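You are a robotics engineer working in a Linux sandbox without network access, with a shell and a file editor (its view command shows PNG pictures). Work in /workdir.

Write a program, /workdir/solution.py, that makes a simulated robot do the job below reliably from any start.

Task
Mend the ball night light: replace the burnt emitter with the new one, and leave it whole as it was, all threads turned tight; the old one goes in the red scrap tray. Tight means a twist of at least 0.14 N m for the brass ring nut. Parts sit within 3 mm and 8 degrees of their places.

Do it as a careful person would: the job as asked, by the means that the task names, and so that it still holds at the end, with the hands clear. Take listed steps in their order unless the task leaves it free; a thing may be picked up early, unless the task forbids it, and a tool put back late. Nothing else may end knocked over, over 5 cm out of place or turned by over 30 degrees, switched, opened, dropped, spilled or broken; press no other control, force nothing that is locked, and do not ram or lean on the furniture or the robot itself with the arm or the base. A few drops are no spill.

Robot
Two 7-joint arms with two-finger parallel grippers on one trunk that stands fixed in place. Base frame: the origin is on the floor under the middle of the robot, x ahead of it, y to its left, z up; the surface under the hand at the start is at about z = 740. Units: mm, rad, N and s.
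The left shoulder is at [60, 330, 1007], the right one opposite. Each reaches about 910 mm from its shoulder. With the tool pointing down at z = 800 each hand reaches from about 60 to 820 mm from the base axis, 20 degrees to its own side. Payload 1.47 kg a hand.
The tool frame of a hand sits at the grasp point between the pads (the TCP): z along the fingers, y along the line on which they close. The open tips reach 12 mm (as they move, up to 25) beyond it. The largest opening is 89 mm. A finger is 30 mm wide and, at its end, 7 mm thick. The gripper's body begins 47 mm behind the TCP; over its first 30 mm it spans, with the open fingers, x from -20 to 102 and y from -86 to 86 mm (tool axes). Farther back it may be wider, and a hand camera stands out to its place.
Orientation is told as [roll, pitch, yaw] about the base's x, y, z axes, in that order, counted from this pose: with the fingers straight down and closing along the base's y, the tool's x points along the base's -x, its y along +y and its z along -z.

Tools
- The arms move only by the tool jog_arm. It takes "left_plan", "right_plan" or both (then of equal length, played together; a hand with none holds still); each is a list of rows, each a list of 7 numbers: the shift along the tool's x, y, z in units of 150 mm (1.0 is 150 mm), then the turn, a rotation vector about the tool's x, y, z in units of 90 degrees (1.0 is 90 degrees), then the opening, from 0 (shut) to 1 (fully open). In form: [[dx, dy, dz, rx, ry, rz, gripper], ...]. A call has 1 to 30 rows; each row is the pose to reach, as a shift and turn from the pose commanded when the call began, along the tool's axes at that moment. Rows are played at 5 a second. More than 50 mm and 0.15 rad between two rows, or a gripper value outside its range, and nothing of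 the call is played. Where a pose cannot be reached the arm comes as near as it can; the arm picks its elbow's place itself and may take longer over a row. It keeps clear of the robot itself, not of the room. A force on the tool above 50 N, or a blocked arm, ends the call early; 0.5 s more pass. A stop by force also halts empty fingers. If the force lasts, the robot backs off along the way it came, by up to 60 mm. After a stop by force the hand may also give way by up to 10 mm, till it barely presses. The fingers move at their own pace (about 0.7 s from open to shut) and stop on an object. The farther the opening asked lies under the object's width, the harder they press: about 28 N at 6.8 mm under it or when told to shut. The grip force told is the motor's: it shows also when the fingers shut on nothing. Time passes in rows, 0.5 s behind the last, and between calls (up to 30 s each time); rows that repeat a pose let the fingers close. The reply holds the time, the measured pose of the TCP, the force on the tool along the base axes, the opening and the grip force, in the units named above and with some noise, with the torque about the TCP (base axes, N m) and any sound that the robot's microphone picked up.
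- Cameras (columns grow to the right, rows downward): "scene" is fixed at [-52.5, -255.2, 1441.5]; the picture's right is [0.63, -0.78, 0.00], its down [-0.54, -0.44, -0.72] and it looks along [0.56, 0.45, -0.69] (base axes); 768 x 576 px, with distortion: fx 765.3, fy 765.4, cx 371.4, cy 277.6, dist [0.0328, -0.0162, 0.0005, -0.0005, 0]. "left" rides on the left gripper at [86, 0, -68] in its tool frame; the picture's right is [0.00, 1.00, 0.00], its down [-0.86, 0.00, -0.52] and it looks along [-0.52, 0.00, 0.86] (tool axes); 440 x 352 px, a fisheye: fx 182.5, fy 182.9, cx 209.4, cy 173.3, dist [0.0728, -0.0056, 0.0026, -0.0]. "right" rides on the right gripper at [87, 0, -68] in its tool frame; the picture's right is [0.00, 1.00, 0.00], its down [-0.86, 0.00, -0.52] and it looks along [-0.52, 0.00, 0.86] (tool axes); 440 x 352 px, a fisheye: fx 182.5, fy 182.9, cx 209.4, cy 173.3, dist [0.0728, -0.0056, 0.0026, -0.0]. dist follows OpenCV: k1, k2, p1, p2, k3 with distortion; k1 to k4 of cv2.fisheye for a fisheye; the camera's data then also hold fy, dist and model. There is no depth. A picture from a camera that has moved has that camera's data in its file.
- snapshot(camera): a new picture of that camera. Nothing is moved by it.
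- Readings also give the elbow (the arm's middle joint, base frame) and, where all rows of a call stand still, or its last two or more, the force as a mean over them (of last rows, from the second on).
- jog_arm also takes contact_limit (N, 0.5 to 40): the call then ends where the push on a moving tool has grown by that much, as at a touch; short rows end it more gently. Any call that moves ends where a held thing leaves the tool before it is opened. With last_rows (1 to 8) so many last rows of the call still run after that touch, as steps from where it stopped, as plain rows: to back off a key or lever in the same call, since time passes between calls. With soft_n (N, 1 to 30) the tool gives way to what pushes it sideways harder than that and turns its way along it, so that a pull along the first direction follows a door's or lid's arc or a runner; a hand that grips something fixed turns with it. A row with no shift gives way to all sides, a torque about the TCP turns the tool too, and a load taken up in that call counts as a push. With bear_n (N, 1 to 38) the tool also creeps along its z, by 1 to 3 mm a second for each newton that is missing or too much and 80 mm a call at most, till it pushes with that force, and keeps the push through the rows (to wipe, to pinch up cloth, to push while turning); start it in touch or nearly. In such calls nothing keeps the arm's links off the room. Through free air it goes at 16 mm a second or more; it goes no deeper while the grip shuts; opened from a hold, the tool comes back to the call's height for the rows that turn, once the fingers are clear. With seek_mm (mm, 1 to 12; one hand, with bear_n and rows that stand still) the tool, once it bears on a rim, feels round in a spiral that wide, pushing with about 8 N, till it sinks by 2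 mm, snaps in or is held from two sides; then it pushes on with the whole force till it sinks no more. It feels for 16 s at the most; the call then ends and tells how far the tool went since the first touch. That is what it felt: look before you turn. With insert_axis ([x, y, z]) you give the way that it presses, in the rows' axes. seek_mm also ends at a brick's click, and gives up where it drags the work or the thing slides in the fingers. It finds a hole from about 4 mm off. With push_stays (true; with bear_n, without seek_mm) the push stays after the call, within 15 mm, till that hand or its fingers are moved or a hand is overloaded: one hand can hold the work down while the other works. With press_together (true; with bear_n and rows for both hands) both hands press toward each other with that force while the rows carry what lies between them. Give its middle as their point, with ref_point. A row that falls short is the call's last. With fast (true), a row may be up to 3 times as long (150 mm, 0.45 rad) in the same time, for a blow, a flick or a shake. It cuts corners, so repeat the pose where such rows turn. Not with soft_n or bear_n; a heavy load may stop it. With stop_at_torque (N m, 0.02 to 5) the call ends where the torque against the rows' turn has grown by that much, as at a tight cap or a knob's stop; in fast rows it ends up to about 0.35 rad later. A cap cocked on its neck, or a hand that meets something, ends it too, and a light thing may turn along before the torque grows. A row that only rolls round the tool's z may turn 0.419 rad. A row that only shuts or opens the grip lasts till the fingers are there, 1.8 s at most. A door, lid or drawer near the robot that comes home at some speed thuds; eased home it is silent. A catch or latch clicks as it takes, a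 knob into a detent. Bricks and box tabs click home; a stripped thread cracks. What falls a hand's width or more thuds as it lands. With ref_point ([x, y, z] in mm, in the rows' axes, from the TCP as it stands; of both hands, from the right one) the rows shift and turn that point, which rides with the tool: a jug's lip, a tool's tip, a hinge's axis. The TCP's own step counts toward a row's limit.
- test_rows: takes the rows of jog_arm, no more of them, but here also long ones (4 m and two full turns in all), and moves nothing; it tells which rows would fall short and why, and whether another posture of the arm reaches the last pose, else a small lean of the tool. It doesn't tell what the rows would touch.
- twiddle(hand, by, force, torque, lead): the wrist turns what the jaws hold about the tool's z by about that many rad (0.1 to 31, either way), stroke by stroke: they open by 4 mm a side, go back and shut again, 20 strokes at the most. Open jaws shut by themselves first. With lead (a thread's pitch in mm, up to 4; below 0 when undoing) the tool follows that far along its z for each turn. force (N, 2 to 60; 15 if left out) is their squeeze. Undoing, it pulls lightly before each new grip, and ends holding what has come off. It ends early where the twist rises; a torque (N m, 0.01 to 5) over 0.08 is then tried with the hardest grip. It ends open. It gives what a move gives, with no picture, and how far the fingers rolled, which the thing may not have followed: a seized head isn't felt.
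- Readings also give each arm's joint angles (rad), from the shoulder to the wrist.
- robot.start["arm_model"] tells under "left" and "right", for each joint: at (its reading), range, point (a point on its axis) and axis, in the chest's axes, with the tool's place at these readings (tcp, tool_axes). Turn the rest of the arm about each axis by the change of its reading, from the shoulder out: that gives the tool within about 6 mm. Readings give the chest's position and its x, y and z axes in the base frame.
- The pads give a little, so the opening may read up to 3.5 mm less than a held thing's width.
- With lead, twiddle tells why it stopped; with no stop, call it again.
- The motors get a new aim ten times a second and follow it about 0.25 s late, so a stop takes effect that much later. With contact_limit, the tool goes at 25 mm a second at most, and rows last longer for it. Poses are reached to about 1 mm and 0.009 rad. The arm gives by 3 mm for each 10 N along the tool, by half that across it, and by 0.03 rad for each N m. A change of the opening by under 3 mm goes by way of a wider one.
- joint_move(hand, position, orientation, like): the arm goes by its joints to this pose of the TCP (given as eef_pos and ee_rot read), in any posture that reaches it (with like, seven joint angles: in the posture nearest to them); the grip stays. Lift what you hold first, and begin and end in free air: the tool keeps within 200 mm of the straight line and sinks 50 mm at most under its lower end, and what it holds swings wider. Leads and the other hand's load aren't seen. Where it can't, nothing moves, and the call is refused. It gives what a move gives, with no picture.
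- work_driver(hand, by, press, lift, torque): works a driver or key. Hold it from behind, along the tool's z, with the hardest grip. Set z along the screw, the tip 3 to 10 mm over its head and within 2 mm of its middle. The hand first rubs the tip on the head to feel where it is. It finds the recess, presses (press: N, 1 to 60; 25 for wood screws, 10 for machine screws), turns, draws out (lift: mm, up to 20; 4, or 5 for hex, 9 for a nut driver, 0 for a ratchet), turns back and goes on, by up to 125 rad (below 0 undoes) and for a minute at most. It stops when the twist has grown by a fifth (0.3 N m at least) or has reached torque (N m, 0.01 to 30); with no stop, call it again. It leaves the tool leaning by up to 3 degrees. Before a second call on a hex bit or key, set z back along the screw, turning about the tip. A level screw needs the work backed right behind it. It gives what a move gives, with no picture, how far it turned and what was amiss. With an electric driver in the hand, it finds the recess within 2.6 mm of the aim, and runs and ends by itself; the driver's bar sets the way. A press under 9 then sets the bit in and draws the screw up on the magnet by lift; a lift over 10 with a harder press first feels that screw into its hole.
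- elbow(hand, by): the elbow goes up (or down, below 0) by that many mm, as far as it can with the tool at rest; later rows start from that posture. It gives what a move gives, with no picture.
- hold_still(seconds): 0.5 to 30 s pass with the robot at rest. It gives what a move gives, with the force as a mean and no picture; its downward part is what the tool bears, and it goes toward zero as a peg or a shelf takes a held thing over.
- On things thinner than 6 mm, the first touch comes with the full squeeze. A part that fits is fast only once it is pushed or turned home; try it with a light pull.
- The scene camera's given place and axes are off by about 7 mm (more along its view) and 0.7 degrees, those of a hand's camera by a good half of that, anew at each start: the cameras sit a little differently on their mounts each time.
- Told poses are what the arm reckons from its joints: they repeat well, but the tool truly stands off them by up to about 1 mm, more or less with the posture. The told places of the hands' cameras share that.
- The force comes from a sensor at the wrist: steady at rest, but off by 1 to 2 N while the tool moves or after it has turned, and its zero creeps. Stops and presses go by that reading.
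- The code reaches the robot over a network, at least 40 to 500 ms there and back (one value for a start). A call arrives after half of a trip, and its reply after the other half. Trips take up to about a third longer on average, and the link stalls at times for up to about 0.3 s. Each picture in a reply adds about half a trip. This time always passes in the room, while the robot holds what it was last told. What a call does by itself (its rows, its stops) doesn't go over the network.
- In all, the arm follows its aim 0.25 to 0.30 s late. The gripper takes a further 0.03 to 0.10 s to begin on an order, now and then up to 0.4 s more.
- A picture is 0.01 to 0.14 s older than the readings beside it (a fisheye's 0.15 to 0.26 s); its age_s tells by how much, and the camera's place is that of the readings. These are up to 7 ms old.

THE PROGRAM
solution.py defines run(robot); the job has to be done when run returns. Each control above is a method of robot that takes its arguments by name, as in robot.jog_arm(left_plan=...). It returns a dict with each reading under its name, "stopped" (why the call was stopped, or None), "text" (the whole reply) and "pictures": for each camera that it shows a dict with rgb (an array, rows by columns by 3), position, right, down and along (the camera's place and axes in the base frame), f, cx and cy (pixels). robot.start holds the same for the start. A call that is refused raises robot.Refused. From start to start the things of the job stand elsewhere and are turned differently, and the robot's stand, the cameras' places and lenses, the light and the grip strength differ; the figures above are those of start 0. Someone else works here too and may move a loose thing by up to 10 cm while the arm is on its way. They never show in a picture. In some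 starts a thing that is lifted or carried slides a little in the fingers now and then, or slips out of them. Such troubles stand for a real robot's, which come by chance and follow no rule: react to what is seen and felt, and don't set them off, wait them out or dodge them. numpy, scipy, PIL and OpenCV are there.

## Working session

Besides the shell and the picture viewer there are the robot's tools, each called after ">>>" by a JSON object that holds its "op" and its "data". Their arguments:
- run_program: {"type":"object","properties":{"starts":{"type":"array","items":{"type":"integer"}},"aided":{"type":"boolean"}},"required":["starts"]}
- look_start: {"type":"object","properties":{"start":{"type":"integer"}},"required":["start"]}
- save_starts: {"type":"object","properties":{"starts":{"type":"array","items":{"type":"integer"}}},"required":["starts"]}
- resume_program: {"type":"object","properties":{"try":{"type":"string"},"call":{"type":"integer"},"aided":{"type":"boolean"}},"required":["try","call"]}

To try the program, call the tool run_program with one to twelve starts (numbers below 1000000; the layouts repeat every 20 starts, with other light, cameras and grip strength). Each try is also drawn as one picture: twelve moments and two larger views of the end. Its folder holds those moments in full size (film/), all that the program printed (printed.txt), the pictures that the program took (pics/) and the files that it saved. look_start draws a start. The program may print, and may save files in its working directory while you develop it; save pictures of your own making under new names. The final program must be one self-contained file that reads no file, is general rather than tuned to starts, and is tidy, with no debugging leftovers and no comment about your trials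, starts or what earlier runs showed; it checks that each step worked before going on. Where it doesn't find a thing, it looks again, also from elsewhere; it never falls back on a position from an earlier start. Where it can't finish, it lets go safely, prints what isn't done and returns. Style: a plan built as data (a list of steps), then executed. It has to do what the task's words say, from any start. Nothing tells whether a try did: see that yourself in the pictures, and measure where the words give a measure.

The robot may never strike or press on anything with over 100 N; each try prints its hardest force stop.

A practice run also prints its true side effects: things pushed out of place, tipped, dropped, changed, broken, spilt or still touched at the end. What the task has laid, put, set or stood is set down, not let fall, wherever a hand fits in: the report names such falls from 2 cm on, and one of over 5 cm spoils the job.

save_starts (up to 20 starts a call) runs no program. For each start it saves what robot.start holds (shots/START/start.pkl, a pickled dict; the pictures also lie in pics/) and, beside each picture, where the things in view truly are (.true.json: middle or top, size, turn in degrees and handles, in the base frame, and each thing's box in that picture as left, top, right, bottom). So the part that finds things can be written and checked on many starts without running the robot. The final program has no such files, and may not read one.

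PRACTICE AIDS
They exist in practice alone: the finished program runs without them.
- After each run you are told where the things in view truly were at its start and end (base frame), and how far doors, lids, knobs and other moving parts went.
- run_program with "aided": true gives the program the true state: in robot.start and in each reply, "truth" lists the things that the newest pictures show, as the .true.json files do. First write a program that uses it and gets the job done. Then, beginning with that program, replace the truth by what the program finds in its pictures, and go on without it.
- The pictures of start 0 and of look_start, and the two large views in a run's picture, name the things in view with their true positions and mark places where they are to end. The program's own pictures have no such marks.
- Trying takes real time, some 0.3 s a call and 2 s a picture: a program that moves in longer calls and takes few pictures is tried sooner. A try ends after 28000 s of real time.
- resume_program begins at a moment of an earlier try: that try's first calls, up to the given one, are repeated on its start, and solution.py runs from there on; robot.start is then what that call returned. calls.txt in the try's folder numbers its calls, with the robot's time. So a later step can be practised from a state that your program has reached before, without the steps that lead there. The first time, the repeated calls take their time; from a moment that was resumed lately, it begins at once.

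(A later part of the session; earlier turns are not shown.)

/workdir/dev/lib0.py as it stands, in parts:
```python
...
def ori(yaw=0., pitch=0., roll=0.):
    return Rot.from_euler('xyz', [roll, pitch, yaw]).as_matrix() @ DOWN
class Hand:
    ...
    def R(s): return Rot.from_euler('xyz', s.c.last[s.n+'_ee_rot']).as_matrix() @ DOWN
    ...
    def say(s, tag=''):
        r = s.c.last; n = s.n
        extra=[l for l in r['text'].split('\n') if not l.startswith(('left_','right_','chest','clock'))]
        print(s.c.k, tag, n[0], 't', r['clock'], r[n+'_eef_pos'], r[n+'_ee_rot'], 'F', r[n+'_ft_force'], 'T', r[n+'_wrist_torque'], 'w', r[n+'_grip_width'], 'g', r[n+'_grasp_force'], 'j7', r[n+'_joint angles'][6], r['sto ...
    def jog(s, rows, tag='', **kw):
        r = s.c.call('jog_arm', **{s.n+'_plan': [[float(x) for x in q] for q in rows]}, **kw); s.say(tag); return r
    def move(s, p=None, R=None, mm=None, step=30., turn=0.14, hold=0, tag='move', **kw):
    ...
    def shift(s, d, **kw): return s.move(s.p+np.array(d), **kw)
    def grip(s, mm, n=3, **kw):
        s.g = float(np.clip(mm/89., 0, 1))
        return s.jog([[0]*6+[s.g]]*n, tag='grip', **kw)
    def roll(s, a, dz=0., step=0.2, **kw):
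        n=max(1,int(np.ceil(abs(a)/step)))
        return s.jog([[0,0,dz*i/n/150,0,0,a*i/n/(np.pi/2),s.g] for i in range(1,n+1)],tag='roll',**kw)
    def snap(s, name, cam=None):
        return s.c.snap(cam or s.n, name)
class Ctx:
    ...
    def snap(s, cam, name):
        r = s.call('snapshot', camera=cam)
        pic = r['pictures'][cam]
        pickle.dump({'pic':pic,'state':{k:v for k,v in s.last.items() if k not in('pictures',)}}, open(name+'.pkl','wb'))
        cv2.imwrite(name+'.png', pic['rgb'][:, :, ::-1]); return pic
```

>>> {"op": "run_program", "data": {"starts": [0], "aided": true}}

```text
start 0: the program ran to its end; ended at 21 s after 19 calls; force stops 0; side effects: none; picture: runs/002_start0/film.png
truly, at the start (base frame, mm): night light foot middle [383.0, 83.0, 770.0], turned -41.0 degrees; silver reflector middle [383.0, 83.0, 803.0], turned -41.0 degrees; new emitter middle [337.0, -101.0, 755.0], turned 61.0 degrees; brass ring nut middle [383.0, 83.0, 783.0], turned -41.0 degrees; night light ball middle [383.0, 83.0, 834.0], turned -41.0 degrees; red scrap tray top [481.0, -59.0, 752.0], turned 5.0 degrees; red scrap tray middle [481.0, -59.0, 759.0], turned 5.0 degrees; green project board middle [425.0, 12.0, 748.0], turned -87.0 degrees; night light leaflet middle [716.0, 41.0, 873.0], turned -99.0 degrees
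truly, at the end (base frame, mm): night light foot middle [383.0, 83.0, 770.0], turned -41.0 degrees; silver reflector middle [383.0, 83.0, 803.0], turned -41.0 degrees; new emitter middle [337.0, -101.0, 755.0], turned 61.0 degrees; brass ring nut middle [383.0, 83.0, 783.0], turned -41.0 degrees; night light ball middle [383.0, 83.0, 834.0], turned -41.0 degrees; red scrap tray top [481.0, -59.0, 752.0], turned 5.0 degrees; night light leaflet middle [716.0, 41.0, 873.0], turned -99.0 degrees; red scrap tray middle [481.0, -59.0, 759.0], turned 5.0 degrees; green project board middle [425.0, 12.0, 748.0], turned -87.0 degrees
2.5
left_eef_pos: [529.2, 358.8, 1015.8]
left_ee_rot: [0.0, 0.0, 0.001]
left_ft_force: [-0.1, 0.2, 0.1]
left_wrist_torque: [-0.02, -0.01, 0.0]
left_grip_width: 88.7
left_grasp_force: 0.0
left_joint angles: [-1.532, 0.532, 1.745, 1.899, -0.536, 1.375, -2.786]
left_elbow: [117.0, 468.9, 1264.1]
right_eef_pos: [336.9, -100.3, 799.9]
right_ee_rot: [0.0, 0.0, 0.004]
right_ft_force: [0.5, -0.4, 0.0]
right_wrist_torque: [0.07, 0.08, 0.01]
right_grip_width: 88.7
right_grasp_force: 0.0
right_joint angles: [0.681, -0.035, 0.012, 2.641, 0.0, 0.536, -2.452]
right_elbow: [92.0, -303.0, 1301.9]
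right joints allow a turn about the tool's z of: [5.411, -0.524]
chest position: [0.0, -0.1, 1007.0]
chest axes: [[1.0, 0.0, 0.0], [0.0, 1.0, 0.0], [0.0, 0.0, 1.0]]
taken
3 move r t 4.0 [307.0, -101.8, 789.7] [0.0, -0.002, -0.005] F [0.3, -0.2, 0.2] T [0.04, 0.05, 0.0] w 88.7 g 0.1 j7 -2.395  ["right joints allow a turn about the tool's z of: [5.411, -0.698]"]
5 move r t 5.5 [267.3, -101.1, 771.0] [-0.002, -0.002, 0.001] F [0.1, 0.0, 0.2] T [-0.01, 0.03, 0.0] w 88.7 g 0.1 j7 -2.32  ["right joints allow a turn about the tool's z of: [5.411, -0.698]"]
7 move r t 7.8 [337.3, -101.2, 919.0] [0.0, 0.002, 0.002] F [0.6, -0.3, -0.1] T [0.03, 0.09, 0.01] w 88.7 g 0.0 j7 -2.456  ["right joints allow a turn about the tool's z of: [6.283, -0.698]"]
8 move r t 10.2 [382.8, 83.0, 900.0] [-0.002, 0.0, 0.002] F [0.2, -0.2, -0.2] T [0.03, 0.03, 0.0] w 88.7 g 0.1 j7 -2.206  ["right joints allow a turn about the tool's z of: [5.411, -0.873]"]
10 move r t 11.9 [383.5, 83.2, 834.4] [0.005, 0.005, -0.007] F [0.0, -0.2, 0.4] T [0.02, 0.0, 0.01] w 88.7 g 0.0 j7 -2.192  ["right joints allow a turn about the tool's z of: [5.934, -1.396]"]
12 move r t 13.6 [381.8, 82.8, 919.5] [0.004, -0.005, 0.002] F [-0.1, 0.0, -0.3] T [0.0, -0.01, 0.0] w 88.7 g 0.0 j7 -2.203  ["right joints allow a turn about the tool's z of: [5.411, -0.873]"]
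13 move r t 15.8 [561.2, 110.7, 961.0] [-0.003, -0.595, 0.0] F [0.3, -0.9, -0.2] T [0.11, 0.02, 0.09] w 88.7 g 0.1 j7 -1.911  ["right joints allow a turn about the tool's z of: [5.934, -1.222]"]
15 move r t 17.6 [639.6, 129.5, 959.2] [-0.007, -0.606, 0.009] F [0.2, -0.6, -0.6] T [0.06, -0.01, 0.05] w 88.7 g 0.1 j7 -2.065  ["right joints allow a turn about the tool's z of: [5.76, -1.047]"]
17 move r t 19.9 [629.8, -19.7, 960.2] [0.002, -0.6, -0.003] F [0.7, -0.8, -0.1] T [0.1, 0.07, 0.07] w 88.7 g 0.1 j7 -2.147  ["right joints allow a turn about the tool's z of: [6.283, -1.047]"]
```

```bash
cd /workdir; ls runs/002_start0 runs/002_start0/pics; head -c 3000 runs/002_start0/printed.txt | tail -c 1500; cat runs/002_start0/calls.txt | cut -c1-200 | head -8
cat > dev/mont.py <<'EOF'
import sys, cv2, numpy as np
# usage: mont.py dir cols scale [crop x0,y0,x1,y1] names...
d,cols,k=sys.argv[1],int(sys.argv[2]),float(sys.argv[3]); names=sys.argv[4:]
crop=None
if ',' in names[0]: crop=[int(v) for v in names[0].split(',')]; names=names[1:]
ims=[]
for n in names:
    im=cv2.imread(f'{d}/{n}.png')
    if crop: im=im[crop[1]:crop[3],crop[0]:crop[2]]
    im=cv2.resize(im,None,fx=k,fy=k,interpolation=cv2.INTER_CUBIC)
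    im=(255*(im/255.)**0.8).astype(np.uint8)
    cv2.putText(im,n,(5,20),0,0.7,(0,255,255),2); ims.append(im)
h=max(i.shape[0] for i in ims); w=max(i.shape[1] for i in ims)
ims=[np.pad(i,((0,h-i.shape[0]),(0,w-i.shape[1]),(0,0))) for i in ims]
while len(ims)%cols: ims.append(ims[0]*0)
cv2.imwrite('/tmp/a.png',np.vstack([np.hstack(ims[i:i+cols]) for i in range(0,len(ims),cols)]))
EOF
python3 dev/mont.py runs/002_start0 3 1.5 em1 em2 em3 l1 l2 leaf1 leaf2 leaf3
```

```text
runs/002_start0:
calls.txt
em1.pkl
em1.png
em2.pkl
em2.png
em3.pkl
em3.png
film
film.png
l1.pkl
l1.png
l2.pkl
l2.png
leaf1.pkl
leaf1.png
leaf2.pkl
leaf2.png
leaf3.pkl
leaf3.png
pics
printed.txt
s1.pkl
s1.png
solution.py

runs/002_start0/pics:
000_left.json
000_left.png
000_right.json
000_right.png
000_scene.json
000_scene.png
002_right.json
002_right.png
004_right.json
004_right.png
007_right.json
007_right.png
010_right.json
010_right.png
013_right.json
013_right.png
016_right.json
016_right.png
019_right.json
019_right.png
021_right.json
021_right.png
022_scene.json
022_scene.png
, 'left_ee_rot', 'left_ft_force', 'left_wrist_torque', 'left_grip_width', 'left_grasp_force', 'left_joint angles', 'left_elbow', 'right_eef_pos', 'right_ee_rot', 'right_ft_force', 'right_wrist_torque', 'right_grip_width', 'right_grasp_force', 'right_joint angles', 'right_elbow', "right joints allow a turn about the tool's z of", 'chest position', 'chest axes', 'truth', 'pictures']) dict_keys([])
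clock: 2.5
left_eef_pos: [529.2, 358.8, 1015.8]
left_ee_rot: [0.0, 0.0, 0.001]
left_ft_force: [-0.1, 0.2, 0.1]
left_wrist_torque: [-0.02, -0.01, 0.0]
left_grip_width: 88.7
left_grasp_force: 0.0
left_joint angles: [-1.532, 0.532, 1.745, 1.899, -0.536, 1.375, -2.786]
left_elbow: [117.0, 468.9, 1264.1]
right_eef_pos: [336.9, -100.3, 799.9]
right_ee_rot: [0.0, 0.0, 0.004]
right_ft_force: [0.5, -0.4, 0.0]
right_wrist_torque: [0.07, 0.08, 0.01]
right_grip_width: 88.7
right_grasp_force: 0.0
right_joint angles: [0.681, -0.035, 0.012, 2.641, 0.0, 0.536, -2.452]
right_elbow: [92.0, -303.0, 1301.9]
right joints allow a turn about the tool's z of: [5.411, -0.524]
chest position: [0.0, -0.1, 1007.0]
chest axes: [[1.0, 0.0, 0.0], [0.0, 1.0, 0.0], [0.0, 0.0, 1.0]]
taken
3 move r t 4.0 [307.0, -101.8, 789.7] [0.0, -0.002, -0.005] F [0.3, -0.2, 0.2] T [0.04, 0.05, 0.0] w 88.7 g 0.1 j7 -2.395  ["right joints allow a turn about the tool's z of: [5.411, -0.698]"]
5 move r t 5.5 [267.3, -101.1, 771.0] [-0.002, -0.002, 0.001] F [0.1, 0.0, 0.2] T [-0.01, 0.03, 0.0] w 88.7 g 0.1 j7 -2.32  ["right joints allo1 2.5 s jog_arm
2 2.7 s snapshot
3 4.0 s jog_arm
4 4.2 s snapshot
5 5.5 s jog_arm
6 5.8 s snapshot
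7 7.8 s jog_arm
8 10.2 s jog_arm
```

View /tmp/a.png

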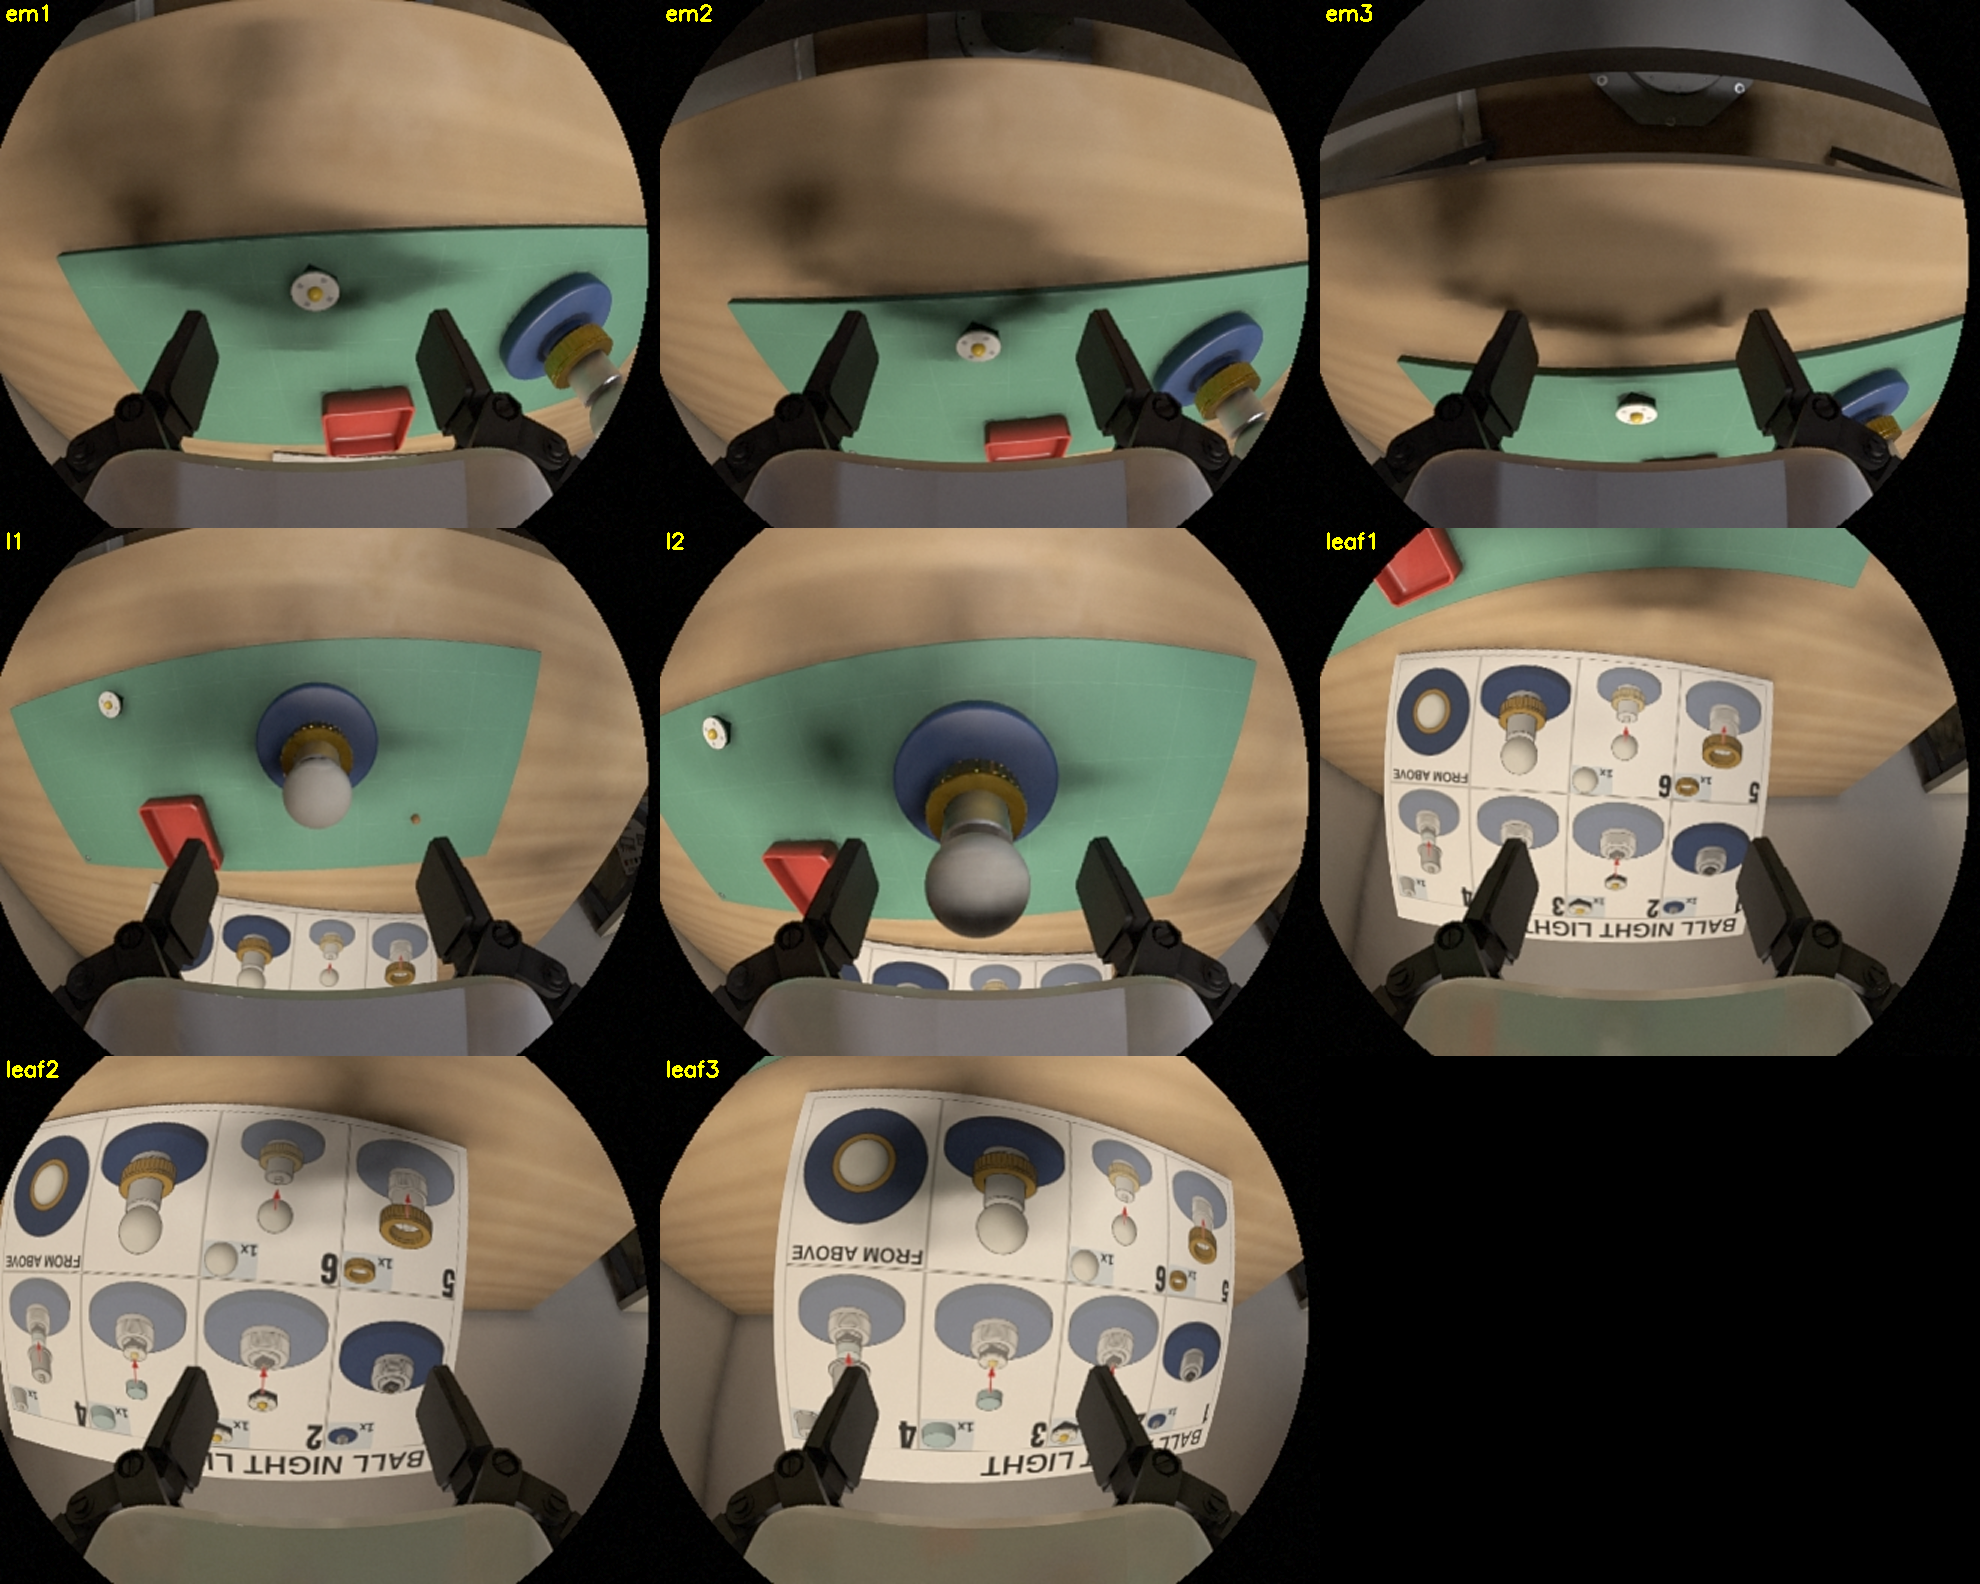

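```bash
cd /workdir; cat > dev/cam0.py <<'EOF'
import numpy as np, cv2, pickle
def load(p): return pickle.load(open(p,'rb'))
def axes(pic):
    M=np.array([pic['right'],pic['down'],pic['along']],float); u,_,vt=np.linalg.svd(M); return u@vt
def proj(pic,P):
    q=(np.asarray(P,float)-pic['position'])@axes(pic).T; k=pic['dist']
    if pic['model']=='fisheye':
        r=np.hypot(q[...,0],q[...,1])+1e-9; th=np.arctan2(r,q[...,2]); t2=th*th
        s=th*(1+t2*(k[0]+t2*(k[1]+t2*(k[2]+t2*k[3]))))/r; x,y=q[...,0]*s,q[...,1]*s
    else:
        a,b=q[...,0]/q[...,2],q[...,1]/q[...,2]; r2=a*a+b*b; s=1+r2*(k[0]+r2*(k[1]+r2*k[4]))
        x=a*s+2*k[2]*a*b+k[3]*(r2+2*a*a); y=b*s+k[2]*(r2+2*b*b)+2*k[3]*a*b
    return np.stack([pic['f']*x+pic['cx'],pic['fy']*y+pic['cy']],-1)
def ray(pic,uv):
    K=np.array([[pic['f'],0,pic['cx']],[0,pic['fy'],pic['cy']],[0,0,1.]]); uv=np.array(uv,float).reshape(-1,1,2)
    n=(cv2.fisheye.undistortPoints if pic['model']=='fisheye' else cv2.undistortPoints)(uv,K,np.array(pic['dist'],float))[:,0]
    d=np.c_[n,np.ones(len(n))]@axes(pic); return d/np.linalg.norm(d,axis=1)[:,None]
def onz(pic,uv,z):
    d=ray(pic,uv); return pic['position']+d*((z-pic['position'][2])/d[:,2])[:,None]
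def ortho(pic,c,half,res):
    g=np.arange(-half,half+1e-6,res); X,Y=np.meshgrid(c[0]-g,c[1]-g,indexing='ij')
    uv=proj(pic,np.stack([X,Y,X*0+c[2]],-1)).astype(np.float32)
    return cv2.remap(pic['rgb'],uv[...,0],uv[...,1],cv2.INTER_CUBIC)
EOF
cd dev; python3 -c "
from cam0 import *
p=load('../runs/002_start0/l1.pkl')['pic']
print(onz(p,[415/1.5,(819-528)/1.5],753), onz(p,[108/1.5,(705-528)/1.5],761))
p=load('../runs/002_start0/s1.pkl')['pic']
print(onz(p,[719/2,623/2],753), onz(p,[1000/2,1014/2],761))
"
cat > e2.py <<'EOF'
def run(robot):
    c=Ctx(robot); L,R=c.L,c.Rr
    f=np.array(c.T['night light foot']['centre']); e=np.array(c.T['new emitter']['centre'])
    R.move([f[0],f[1],900],ori(0),mm=60)
    R.move([f[0],f[1],836],ori(0),hold=2)
    R.move([f[0],f[1],836],ori(0),hold=2)
    R.grip(44);R.grip(39); R.snap('b0'); R.grip(35)
    for i in range(6):
        R.jog([[0,0,-1/150,0,0,0,R.g]]*3)
    R.snap('b1'); print(c.T)
    for i in range(3):
        R.jog([[0,0,-2/150,0,0,0,R.g]]*3)
    R.snap('b2'); print(c.T)
EOF
cd ..; sed -i "s/('left_','right_','chest','clock')/('left','right','chest','clock')/" dev/lib0.py; cat dev/lib0.py dev/e2.py > solution.py
```

```text
[[463.62859383 186.742065   753.        ]] [[336.65159342 -99.76816283 761.        ]]
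[[448.53374553 168.89092851 753.        ]] [[ 326.29699138 -110.3481795   761.        ]]
```

>>> {"op": "run_program", "data": {"starts": [0], "aided": true}}

```text
start 0: the program ran to its end; ended at 25 s after 18 calls; force stops 0; side effects: night ball is still touched; picture: runs/003_start0/film.png
truly, at the start (base frame, mm): night light foot middle [383.0, 83.0, 770.0], turned -41.0 degrees; silver reflector middle [383.0, 83.0, 803.0], turned -41.0 degrees; new emitter middle [337.0, -101.0, 755.0], turned 61.0 degrees; brass ring nut middle [383.0, 83.0, 783.0], turned -41.0 degrees; night light ball middle [383.0, 83.0, 834.0], turned -41.0 degrees; red scrap tray top [481.0, -59.0, 752.0], turned 5.0 degrees; red scrap tray middle [481.0, -59.0, 759.0], turned 5.0 degrees; green project board middle [425.0, 12.0, 748.0], turned -87.0 degrees; night light leaflet middle [716.0, 41.0, 873.0], turned -99.0 degrees
truly, at the end (base frame, mm): night light foot middle [383.0, 83.0, 770.0], turned -41.0 degrees; silver reflector middle [382.0, 83.0, 803.0], turned -41.0 degrees; new emitter middle [337.0, -101.0, 755.0], turned 61.0 degrees; brass ring nut middle [383.0, 83.0, 783.0], turned -41.0 degrees; night light ball middle [382.0, 83.0, 846.0], turned -41.0 degrees; red scrap tray top [481.0, -59.0, 752.0], turned 5.0 degrees; green project board middle [425.0, 12.0, 748.0], turned -87.0 degrees; red scrap tray middle [481.0, -59.0, 759.0], turned 5.0 degrees; night light leaflet middle [716.0, 41.0, 873.0], turned -99.0 degrees
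 {'name': 'brass ring nut', 'centre': [383.0, 83.0, 783.0], 'size': [52.0, 52.0, 16.0], 'yaw': -41.0, 'tilt': 0, 'foot_top_z': [775.0, 791.0]}, 'night light ball': {'name': 'night light ball', 'centre': [382.0, 83.0, 839.0], 'size': [40.0, 40.0, 39.0], 'yaw': -41.0, 'tilt': 0, 'foot_top_z': [820.0, 859.0]}, 'red scrap tray': {'name': 'red scrap tray', 'centre': [481.0, -59.0, 759.0], 'size': [90.0, 70.0, 22.0], 'yaw': 5.0, 'tilt': 0, 'foot_top_z': [748.0, 770.0]}, 'green project board': {'name': 'green project board', 'centre': [425.0, 12.0, 748.0], 'size': [560.0, 240.0, 16.0], 'yaw': -87.0, 'tilt': 0, 'foot_top_z': [740.0, 756.0]}, 'night light leaflet': {'name': 'night light leaflet', 'centre': [716.0, 41.0, 873.0], 'size': [420.0, 193.0, 265.0], 'yaw': -99.0, 'tilt': 0, 'foot_top_z': [740.0, 1005.0]}}
15  r t 21.9 [382.9, 83.3, 844.2] [0.0, 0.0, 0.003] F [-0.2, 0.0, -0.1] T [0.0, -0.02, 0.0] w 39.1 g 14.5 j7 -2.199  
16  r t 23.2 [382.7, 83.3, 846.4] [0.0, -0.002, 0.003] F [0.0, 0.1, -0.1] T [-0.03, 0.0, 0.01] w 39.1 g 14.0 j7 -2.199  
17  r t 24.6 [382.7, 83.4, 848.5] [0.0, -0.002, 0.003] F [0.4, -0.3, -0.2] T [0.04, 0.06, 0.0] w 39.1 g 13.8 j7 -2.201  
{'night light foot': {'name': 'night light foot', 'centre': [383.0, 83.0, 770.0], 'size': [100.0, 100.0, 44.0], 'yaw': -41.0, 'tilt': 0, 'foot_top_z': [748.0, 792.0]}, 'silver reflector': {'name': 'silver reflector', 'centre': [382.0, 83.0, 803.0], 'size': [39.0, 39.0, 38.0], 'yaw': -41.0, 'tilt': 0, 'foot_top_z': [784.0, 822.0]}, 'new emitter': {'name': 'new emitter', 'centre': [337.0, -101.0, 755.0], 'size': [24.0, 24.0, 15.0], 'yaw': 61.0, 'tilt': 0, 'foot_top_z': [748.0, 763.0]}, 'brass ring nut': {'name': 'brass ring nut', 'centre': [383.0, 83.0, 783.0], 'size': [52.0, 52.0, 16.0], 'yaw': -41.0, 'tilt': 0, 'foot_top_z':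 [775.0, 791.0]}, 'night light ball': {'name': 'night light ball', 'centre': [382.0, 83.0, 846.0], 'size': [40.0, 40.0, 39.0], 'yaw': -41.0, 'tilt': 0, 'foot_top_z': [826.0, 865.0]}, 'red scrap tray': {'name': 'red scrap tray', 'centre': [481.0, -59.0, 759.0], 'size': [90.0, 70.0, 22.0], 'yaw': 5.0, 'tilt': 0, 'foot_top_z': [748.0, 770.0]}, 'green project board': {'name': 'green project board', 'centre': [425.0, 12.0, 748.0], 'size': [560.0, 240.0, 16.0], 'yaw': -87.0, 'tilt': 0, 'foot_top_z': [740.0, 756.0]}, 'night light leaflet': {'name': 'night light leaflet', 'centre': [716.0, 41.0, 873.0], 'size': [420.0, 193.0, 265.0], 'yaw': -99.0, 'tilt': 0, 'foot_top_z': [740.0, 1005.0]}}
```

```bash
cd /workdir; grep -v '^{' runs/003_start0/printed.txt | cut -c1-250
cat >> dev/lib0.py <<'EOF'
    def truth(s,*names):
        for n,t in s.T.items():
            if any(k in n for k in names): print('   TRUE',n,t['centre'],t['size'],'yaw',t['yaw'],'tilt',t['tilt'],t['foot_top_z'])
EOF
cat > dev/e3.py <<'EOF'
def run(robot):
    c=Ctx(robot); L,R=c.L,c.Rr
    R.g=35/89
    f=np.array([383,83.])
    R.move([f[0],f[1],880],ori(0)); R.snap('c0')
    pg=np.array([463.8,185.5])
    R.move([*pg,880],ori(0))
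    R.move([*pg,800],ori(0),hold=1); R.snap('c1')
    R.move([*pg,780],ori(0),hold=1); R.snap('c2')
    R.move([*pg,766],ori(0),step=1,contact_limit=3); R.snap('c3'); c.truth('ball')
EOF
cat dev/lib0.py dev/e3.py > solution.py
```

```text
1 move r t 2.5 [383.7, 83.3, 899.8] [-0.002, -0.001, 0.004] F [0.6, -0.4, 0.1] T [0.07, 0.09, 0.01] w 59.8 g 0.0 j7 -2.213  
2 move r t 4.2 [382.4, 82.4, 835.9] [0.0, 0.0, -0.005] F [0.2, -0.3, 0.4] T [0.04, 0.04, -0.01] w 59.8 g 0.1 j7 -2.19  
3 move r t 5.6 [383.2, 83.2, 836.4] [0.0, -0.002, -0.005] F [0.0, -0.2, 0.3] T [0.03, 0.01, -0.01] w 59.8 g 0.0 j7 -2.19  
4 grip r t 7.2 [383.1, 83.2, 836.3] [0.0, 0.0, 0.003] F [-0.2, -0.4, 0.2] T [0.04, -0.01, 0.0] w 43.9 g 0.0 j7 -2.199  
5 grip r t 8.5 [383.1, 83.2, 836.3] [0.0, 0.0, 0.003] F [0.1, -0.3, 0.1] T [0.03, 0.03, 0.0] w 39.1 g 1.2 j7 -2.199  
7 grip r t 10.4 [383.1, 83.2, 836.4] [0.0, 0.0, 0.003] F [0.0, -0.4, 0.5] T [0.02, 0.01, 0.0] w 39.1 g 13.7 j7 -2.199  
8  r t 12.6 [383.0, 83.0, 836.7] [0.0, 0.0, 0.003] F [-0.3, -0.7, -0.7] T [0.01, 0.04, 0.0] w 39.1 g 14.7 j7 -2.199  
9  r t 14.7 [382.6, 83.0, 837.7] [0.0, 0.0, 0.003] F [0.0, 0.0, 0.1] T [0.0, 0.01, 0.0] w 39.1 g 14.2 j7 -2.199  ['heard: pop']
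10  r t 16.1 [382.8, 83.0, 838.9] [0.0, -0.002, 0.003] F [0.1, -0.2, -0.1] T [0.02, 0.02, 0.01] w 39.1 g 13.9 j7 -2.199  
11  r t 17.4 [382.8, 83.2, 840.0] [0.0, -0.002, 0.003] F [0.2, -0.2, -0.1] T [0.02, 0.04, 0.0] w 39.1 g 14.0 j7 -2.199  
12  r t 18.8 [382.6, 83.2, 841.1] [0.0, -0.002, 0.003] F [0.1, 0.0, 0.1] T [-0.01, 0.03, 0.01] w 39.1 g 14.2 j7 -2.199  
13  r t 20.1 [382.7, 83.2, 841.9] [0.0, -0.002, 0.003] F [0.2, 0.1, 0.1] T [-0.02, 0.03, 0.0] w 39.1 g 13.9 j7 -2.199  
15  r t 21.9 [382.9, 83.3, 844.2] [0.0, 0.0, 0.003] F [-0.2, 0.0, -0.1] T [0.0, -0.02, 0.0] w 39.1 g 14.5 j7 -2.199  
16  r t 23.2 [382.7, 83.3, 846.4] [0.0, -0.002, 0.003] F [0.0, 0.1, -0.1] T [-0.03, 0.0, 0.01] w 39.1 g 14.0 j7 -2.199  
17  r t 24.6 [382.7, 83.4, 848.5] [0.0, -0.002, 0.003] F [0.4, -0.3, -0.2] T [0.04, 0.06, 0.0] w 39.1 g 13.8 j7 -2.201  
```

>>> {"op": "resume_program", "data": {"try": "003_start0", "call": 18, "aided": true}}

```text
start 0: the program ran to its end; ended at 35 s after 9 calls; force stops 0; side effects: night ball is still touched; picture: runs/004_start0/film.png
truly, at the start (base frame, mm): night light foot middle [383.0, 83.0, 770.0], turned -41.0 degrees; silver reflector middle [383.0, 83.0, 803.0], turned -41.0 degrees; new emitter middle [337.0, -101.0, 755.0], turned 61.0 degrees; brass ring nut middle [383.0, 83.0, 783.0], turned -41.0 degrees; night light ball middle [383.0, 83.0, 834.0], turned -41.0 degrees; red scrap tray top [481.0, -59.0, 752.0], turned 5.0 degrees; red scrap tray middle [481.0, -59.0, 759.0], turned 5.0 degrees; green project board middle [425.0, 12.0, 748.0], turned -87.0 degrees; night light leaflet middle [716.0, 41.0, 873.0], turned -99.0 degrees
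truly, at the end (base frame, mm): night light foot middle [383.0, 83.0, 770.0], turned -41.0 degrees; silver reflector middle [382.0, 83.0, 803.0], turned -41.0 degrees; new emitter middle [337.0, -101.0, 755.0], turned 61.0 degrees; brass ring nut middle [383.0, 83.0, 783.0], turned -41.0 degrees; night light ball middle [464.0, 185.0, 774.0], turned -42.0 degrees; red scrap tray top [481.0, -59.0, 752.0], turned 5.0 degrees; green project board middle [425.0, 12.0, 748.0], turned -87.0 degrees; red scrap tray middle [481.0, -59.0, 759.0], turned 5.0 degrees; night light leaflet middle [716.0, 41.0, 873.0], turned -99.0 degrees
1 move r t 26.1 [383.0, 82.8, 880.1] [-0.002, 0.0, -0.005] F [0.0, -0.2, 0.2] T [0.04, 0.01, 0.0] w 39.1 g 14.6 j7 -2.197  
3 move r t 28.4 [463.7, 185.3, 880.4] [0.001, -0.003, 0.001] F [0.0, 0.1, 0.2] T [0.0, 0.0, 0.02] w 39.1 g 13.6 j7 -2.203  
4 move r t 30.1 [464.0, 186.0, 799.6] [0.003, 0.007, 0.004] F [0.0, -0.1, 0.2] T [0.01, 0.0, 0.01] w 39.1 g 14.0 j7 -2.199  
6 move r t 31.6 [463.5, 184.6, 780.1] [0.002, -0.005, -0.005] F [0.1, -0.2, 0.3] T [0.03, 0.01, 0.0] w 39.1 g 14.7 j7 -2.18  
8 move r t 34.1 [464.3, 185.0, 776.6] [0.002, -0.007, -0.005] F [0.7, 0.0, 0.0] T [-0.02, 0.0, 0.01] w 39.1 g 14.4 j7 -2.18 stopped in row 7 (right hand): the force on the tool changed by as much as was asked; the commanded pose now lies on the row's line, as far along as the tool got ["stopped in row 7 (right hand): the force on the tool changed by as much as was asked; the commanded pose now lies on the row's line, as far along as the tool got"]
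   TRUE night light ball [464.0, 185.0, 774.0] [40.0, 40.0, 39.0] yaw -42.0 tilt 0 [754.0, 794.0]
```

```bash
cd /workdir; python3 dev/mont.py runs/004_start0 4 2.5 120,100,300,300 c0 c1 c2 c3
```

```text
(no output)
```

View /tmp/a.png

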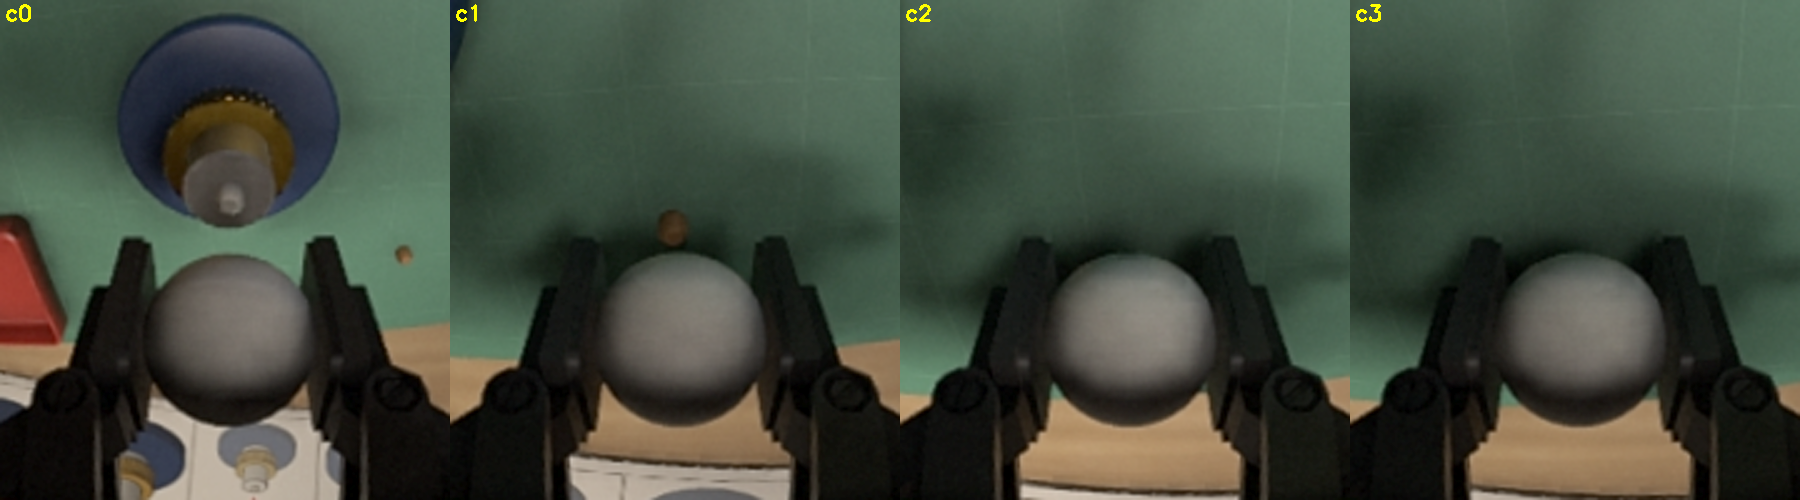

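```bash
cd /workdir; sed -i "s/r\['stopped'\] or '', extra or ''/extra or ''/" dev/lib0.py; cd dev;  python3 -c "
from cam0 import *
p=load('../runs/004_start0/c1.pkl')['pic']
print(onz(p,[120+(673-450)/2.5,100+228/2.5],752))
"; cd ..
cat > dev/e4.py <<'EOF'
def run(robot):
    c=Ctx(robot); L,R=c.L,c.Rr
    R.g=35/89
    f=np.array([383,83.])
    R.jog([[0,0,0,0,0,0,R.g]]*10,bear_n=5); R.snap('d0'); c.truth('ball')
    R.jog([[0,0,0,0,0,0,R.g]]*10,bear_n=8,seek_mm=4); R.snap('d1'); c.truth('ball')
    R.grip(60); R.shift([0,0,100]);R.snap('d2'); c.truth('ball')
    R.move([*f,860],ori(0),mm=70); R.snap('d3')
    R.move([*f,795],ori(0),mm=70,step=10);R.move([*f,795],ori(0))
    R.grip(55); R.grip(46); R.snap('d4'); c.truth('nut','foot','refl')
    for i in range(3):
        R.roll(-0.1,step=0.03); R.snap('d5'); c.truth('nut','foot','refl')
    c.snap('scene','d6')
EOF
cat dev/lib0.py dev/e4.py > solution.py
```

```text
[[463.73975275 186.05117692 752.        ]]
```

>>> {"op": "resume_program", "data": {"try": "004_start0", "call": 27, "aided": true}}

```text
start 0: the program ran to its end; ended at 63 s after 21 calls; force stops 0; side effects: night ring is still touched; picture: runs/005_start0/film.png
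truly, at the start (base frame, mm): night light foot middle [383.0, 83.0, 770.0], turned -41.0 degrees; silver reflector middle [383.0, 83.0, 803.0], turned -41.0 degrees; new emitter middle [337.0, -101.0, 755.0], turned 61.0 degrees; brass ring nut middle [383.0, 83.0, 783.0], turned -41.0 degrees; night light ball middle [383.0, 83.0, 834.0], turned -41.0 degrees; red scrap tray top [481.0, -59.0, 752.0], turned 5.0 degrees; red scrap tray middle [481.0, -59.0, 759.0], turned 5.0 degrees; green project board middle [425.0, 12.0, 748.0], turned -87.0 degrees; night light leaflet middle [716.0, 41.0, 873.0], turned -99.0 degrees
truly, at the end (base frame, mm): night light foot middle [383.0, 83.0, 770.0], turned -41.0 degrees; silver reflector middle [382.0, 83.0, 803.0], turned -41.0 degrees; new emitter middle [337.0, -101.0, 755.0], turned 61.0 degrees; brass ring nut middle [383.0, 83.0, 783.0], turned -28.0 degrees; night light ball middle [465.0, 184.0, 768.0], turned -40.0 degrees; red scrap tray top [481.0, -59.0, 752.0], turned 5.0 degrees; green project board middle [425.0, 12.0, 748.0], turned -87.0 degrees; red scrap tray middle [481.0, -59.0, 759.0], turned 5.0 degrees; night light leaflet middle [716.0, 41.0, 873.0], turned -99.0 degrees
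7, 183.4, 772.9] [0.012, -0.009, -0.002] F [0.5, 0.0, -0.1] T [0.0, 0.07, 0.0] w 60.5 g 0.1 j7 -2.18 
6 move r t 47.4 [463.5, 183.6, 872.5] [0.012, -0.009, -0.002] F [0.4, 0.0, -0.8] T [-0.01, 0.06, 0.0] w 60.5 g 0.1 j7 -2.182 
   TRUE night light ball [465.0, 184.0, 768.0] [40.0, 40.0, 39.0] yaw -40.0 tilt 0 [748.0, 787.0]
8 move r t 49.5 [383.0, 83.4, 860.7] [0.005, 0.0, -0.002] F [-0.2, 0.5, -0.2] T [-0.08, -0.02, 0.01] w 70.4 g 0.0 j7 -2.187 
10 move r t 52.0 [382.7, 82.5, 795.0] [-0.003, -0.004, -0.002] F [0.1, 0.0, -0.2] T [-0.01, 0.02, 0.0] w 70.4 g 0.0 j7 -2.171 
11 move r t 53.1 [382.6, 83.3, 794.7] [-0.002, 0.005, 0.005] F [-0.1, 0.3, -0.2] T [-0.03, 0.0, 0.0] w 70.4 g 0.0 j7 -2.185 
12 grip r t 54.6 [382.9, 83.0, 794.8] [-0.002, 0.004, 0.003] F [0.0, 0.2, 0.1] T [-0.05, 0.01, -0.01] w 55.1 g 0.1 j7 -2.183 
13 grip r t 56.2 [382.9, 83.2, 794.9] [-0.002, 0.004, 0.005] F [0.0, 0.1, 0.1] T [0.01, 0.03, 0.0] w 50.7 g 17.0 j7 -2.183 
   TRUE night light foot [383.0, 83.0, 770.0] [100.0, 100.0, 44.0] yaw -41.0 tilt 0 [748.0, 792.0]
   TRUE silver reflector [382.0, 83.0, 803.0] [39.0, 39.0, 38.0] yaw -41.0 tilt 0 [784.0, 822.0]
   TRUE brass ring nut [383.0, 83.0, 783.0] [52.0, 52.0, 16.0] yaw -41.0 tilt 0 [775.0, 791.0]
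15 roll r t 58.1 [383.2, 83.3, 795.0] [-0.002, 0.004, 0.096] F [0.6, 0.0, 0.1] T [0.0, 0.04, -0.22] w 50.0 g 14.6 j7 -2.267 
   TRUE night light foot [383.0, 83.0, 770.0] [100.0, 100.0, 44.0] yaw -41.0 tilt 0 [748.0, 792.0]
   TRUE silver reflector [382.0, 83.0, 803.0] [39.0, 39.0, 38.0] yaw -41.0 tilt 0 [784.0, 822.0]
   TRUE brass ring nut [383.0, 83.0, 783.0] [52.0, 52.0, 16.0] yaw -40.0 tilt 0 [775.0, 791.0]
17 roll r t 60.0 [383.2, 83.3, 795.0] [-0.002, 0.003, 0.194] F [-0.4, 0.4, -0.3] T [-0.02, 0.0, -0.22] w 50.0 g 14.7 j7 -2.356 
   TRUE night light foot [383.0, 83.0, 770.0] [100.0, 100.0, 44.0] yaw -41.0 tilt 0 [748.0, 792.0]
   TRUE silver reflector [382.0, 83.0, 803.0] [39.0, 39.0, 38.0] yaw -41.0 tilt 0 [784.0, 822.0]
   TRUE brass ring nut [383.0, 83.0, 783.0] [52.0, 52.0, 16.0] yaw -34.0 tilt 0 [775.0, 791.0]
19 roll r t 61.9 [383.2, 83.4, 795.0] [-0.002, 0.004, 0.297] F [-0.3, -0.1, -0.2] T [0.01, -0.01, -0.17] w 50.0 g 14.8 j7 -2.449 
   TRUE night light foot [383.0, 83.0, 770.0] [100.0, 100.0, 44.0] yaw -41.0 tilt 0 [748.0, 792.0]
   TRUE silver reflector [382.0, 83.0, 803.0] [39.0, 39.0, 38.0] yaw -41.0 tilt 0 [784.0, 822.0]
   TRUE brass ring nut [383.0, 83.0, 783.0] [52.0, 52.0, 16.0] yaw -28.0 tilt 0 [775.0, 791.0]
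```

```bash
cd /workdir; head -6 runs/005_start0/printed.txt
cat > dev/e5.py <<'EOF'
def run(robot):
    c=Ctx(robot); L,R=c.L,c.Rr
    f=np.array([383,83.])
    R.grip(62)
    R.roll(3.3,step=0.4); R.move([*f,795],ori(c.last['right_ee_rot'][2]))
    for k in range(3):
        R.grip(46)
        for i in range(4):
            R.roll(-np.pi/4,dz=-0.25,step=0.2)
            if i%2: R.snap('d5'); c.truth('nut')
        R.grip(62)
        R.roll(np.pi,step=0.4); R.move([*f,R.p[2]],ori(c.last['right_ee_rot'][2]))
    c.snap('scene','d6')
EOF
cat dev/lib0.py dev/e5.py > solution.py
```

```text
1  r t 37.2 [464.1, 184.6, 772.6] [0.002, -0.007, -0.005] F [0.9, -1.8, 1.4] T [-0.01, 0.06, 0.01] w 39.1 g 13.9 j7 -2.178 
   TRUE night light ball [464.0, 184.0, 770.0] [40.0, 40.0, 39.0] yaw -42.0 tilt 3 [749.0, 791.0]
3  r t 43.9 [462.9, 184.2, 772.8] [0.012, -0.009, 0.0] F [0.8, -0.6, 0.6] T [-0.07, 0.09, 0.02] w 39.1 g 14.3 j7 -2.18 ['the right tool went since the first touch: [-1.2, -0.7, 0.4]', 'stopped in row 10 (right hand): it sank and bears again, or is held from two sides; the commanded pose is now the measured one']
   TRUE night light ball [463.0, 184.0, 770.0] [40.0, 40.0, 39.0] yaw -41.0 tilt 7 [747.0, 793.0]
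5 grip r t 45.8 [463.7, 183.4, 772.9] [0.012, -0.009, -0.002] F [0.5, 0.0, -0.1] T [0.0, 0.07, 0.0] w 60.5 g 0.1 j7 -2.18 
6 move r t 47.4 [463.5, 183.6, 872.5] [0.012, -0.009, -0.002] F [0.4, 0.0, -0.8] T [-0.01, 0.06, 0.0] w 60.5 g 0.1 j7 -2.182 
```

>>> {"op": "resume_program", "data": {"try": "005_start0", "call": 48, "aided": true}}

```text
start 0: the program ran to its end; ended at 109 s after 34 calls; force stops 0; side effects: none; picture: runs/006_start0/film.png
truly, at the start (base frame, mm): night light foot middle [383.0, 83.0, 770.0], turned -41.0 degrees; silver reflector middle [383.0, 83.0, 803.0], turned -41.0 degrees; new emitter middle [337.0, -101.0, 755.0], turned 61.0 degrees; brass ring nut middle [383.0, 83.0, 783.0], turned -41.0 degrees; night light ball middle [383.0, 83.0, 834.0], turned -41.0 degrees; red scrap tray top [481.0, -59.0, 752.0], turned 5.0 degrees; red scrap tray middle [481.0, -59.0, 759.0], turned 5.0 degrees; green project board middle [425.0, 12.0, 748.0], turned -87.0 degrees; night light leaflet middle [716.0, 41.0, 873.0], turned -99.0 degrees
truly, at the end (base frame, mm): night light foot middle [383.0, 83.0, 770.0], turned -41.0 degrees; silver reflector middle [382.0, 83.0, 803.0], turned -41.0 degrees; new emitter middle [337.0, -101.0, 755.0], turned 61.0 degrees; brass ring nut middle [383.0, 83.0, 785.0], turned 151.0 degrees; night light ball middle [465.0, 184.0, 768.0], turned -40.0 degrees; red scrap tray top [481.0, -59.0, 752.0], turned 5.0 degrees; green project board middle [425.0, 12.0, 748.0], turned -87.0 degrees; red scrap tray middle [481.0, -59.0, 759.0], turned 5.0 degrees; night light leaflet middle [716.0, 41.0, 873.0], turned -99.0 degrees
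2] [0.002, -0.002, -2.997] F [1.3, -1.2, -0.8] T [0.18, 0.21, 0.0] w 61.9 g 0.1 j7 0.588 
14 grip r t 82.8 [382.8, 83.3, 796.2] [0.0, -0.002, -2.995] F [1.4, -1.1, -0.8] T [0.18, 0.22, 0.0] w 51.7 g 18.8 j7 0.588 
15 roll r t 84.4 [382.8, 83.3, 796.4] [0.002, -0.002, -2.21] F [1.4, -1.2, -0.6] T [0.16, 0.17, -0.01] w 51.7 g 19.2 j7 -0.138 
16 roll r t 85.9 [382.8, 83.3, 796.5] [0.002, -0.002, -1.421] F [1.2, -1.0, -0.7] T [0.12, 0.11, 0.02] w 51.7 g 19.2 j7 -0.853 
   TRUE brass ring nut [383.0, 83.0, 784.0] [52.0, 52.0, 16.0] yaw -118.0 tilt 0 [776.0, 792.0]
18 roll r t 87.9 [382.5, 83.4, 796.5] [0.002, -0.004, -0.635] F [1.0, -0.5, -0.3] T [0.05, 0.11, 0.02] w 51.7 g 19.1 j7 -1.585 
19 roll r t 89.4 [382.5, 83.4, 796.6] [0.0, -0.004, 0.145] F [0.1, -0.6, -0.6] T [0.05, -0.01, 0.04] w 51.7 g 19.3 j7 -2.297 
   TRUE brass ring nut [383.0, 83.0, 785.0] [52.0, 52.0, 16.0] yaw -28.0 tilt 0 [777.0, 793.0]
21 grip r t 91.3 [382.5, 83.4, 796.7] [0.0, -0.003, 0.142] F [0.0, 0.0, -0.7] T [0.01, -0.01, 0.01] w 61.9 g 0.2 j7 -2.295 
22 roll r t 93.7 [382.8, 83.1, 796.1] [-0.002, -0.002, -3.002] F [1.2, -1.4, -1.3] T [0.21, 0.2, 0.0] w 61.9 g 0.0 j7 0.597 
23 move r t 94.7 [382.9, 83.4, 796.3] [-0.002, -0.002, -2.997] F [1.0, -1.1, -0.7] T [0.18, 0.17, 0.01] w 61.9 g 0.0 j7 0.592 
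24 grip r t 96.2 [382.6, 83.4, 796.4] [0.005, 0.004, -2.997] F [1.0, -1.2, -0.9] T [0.17, 0.17, 0.02] w 51.7 g 19.4 j7 0.602 
25 roll r t 97.8 [382.5, 83.4, 796.5] [0.007, 0.001, -2.208] F [0.9, -0.8, -0.8] T [0.14, 0.12, -0.02] w 51.7 g 19.0 j7 -0.129 
26 roll r t 99.3 [382.5, 83.5, 796.7] [0.005, -0.005, -1.426] F [1.3, -0.7, -1.0] T [0.09, 0.15, 0.01] w 51.7 g 19.1 j7 -0.84 
   TRUE brass ring nut [383.0, 83.0, 785.0] [52.0, 52.0, 16.0] yaw 62.0 tilt 0 [777.0, 793.0]
28 roll r t 101.8 [382.3, 83.5, 796.7] [0.002, -0.007, -0.635] F [0.5, -0.9, -0.4] T [0.09, 0.05, 0.02] w 51.7 g 16.9 j7 -1.576 
29 roll r t 103.4 [382.4, 83.3, 796.9] [-0.002, -0.003, 0.147] F [-0.2, -1.3, -0.4] T [0.06, 0.03, 0.02] w 51.7 g 16.5 j7 -2.297 
   TRUE brass ring nut [383.0, 83.0, 785.0] [52.0, 52.0, 16.0] yaw 151.0 tilt 0 [777.0, 793.0]
31 grip r t 105.3 [382.9, 83.8, 797.4] [-0.002, -0.003, 0.145] F [-0.1, -0.3, -0.4] T [0.06, 0.0, 0.0] w 61.9 g 0.0 j7 -2.295 
32 roll r t 107.7 [383.2, 83.5, 797.8] [0.003, 0.007, -2.998] F [1.4, -0.9, -1.0] T [0.13, 0.21, 0.02] w 61.9 g 0.0 j7 0.607 
33 move r t 108.6 [382.7, 83.4, 797.5] [0.002, -0.006, -2.995] F [0.8, -1.0, -0.7] T [0.16, 0.13, 0.01] w 61.9 g 0.1 j7 0.595
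```

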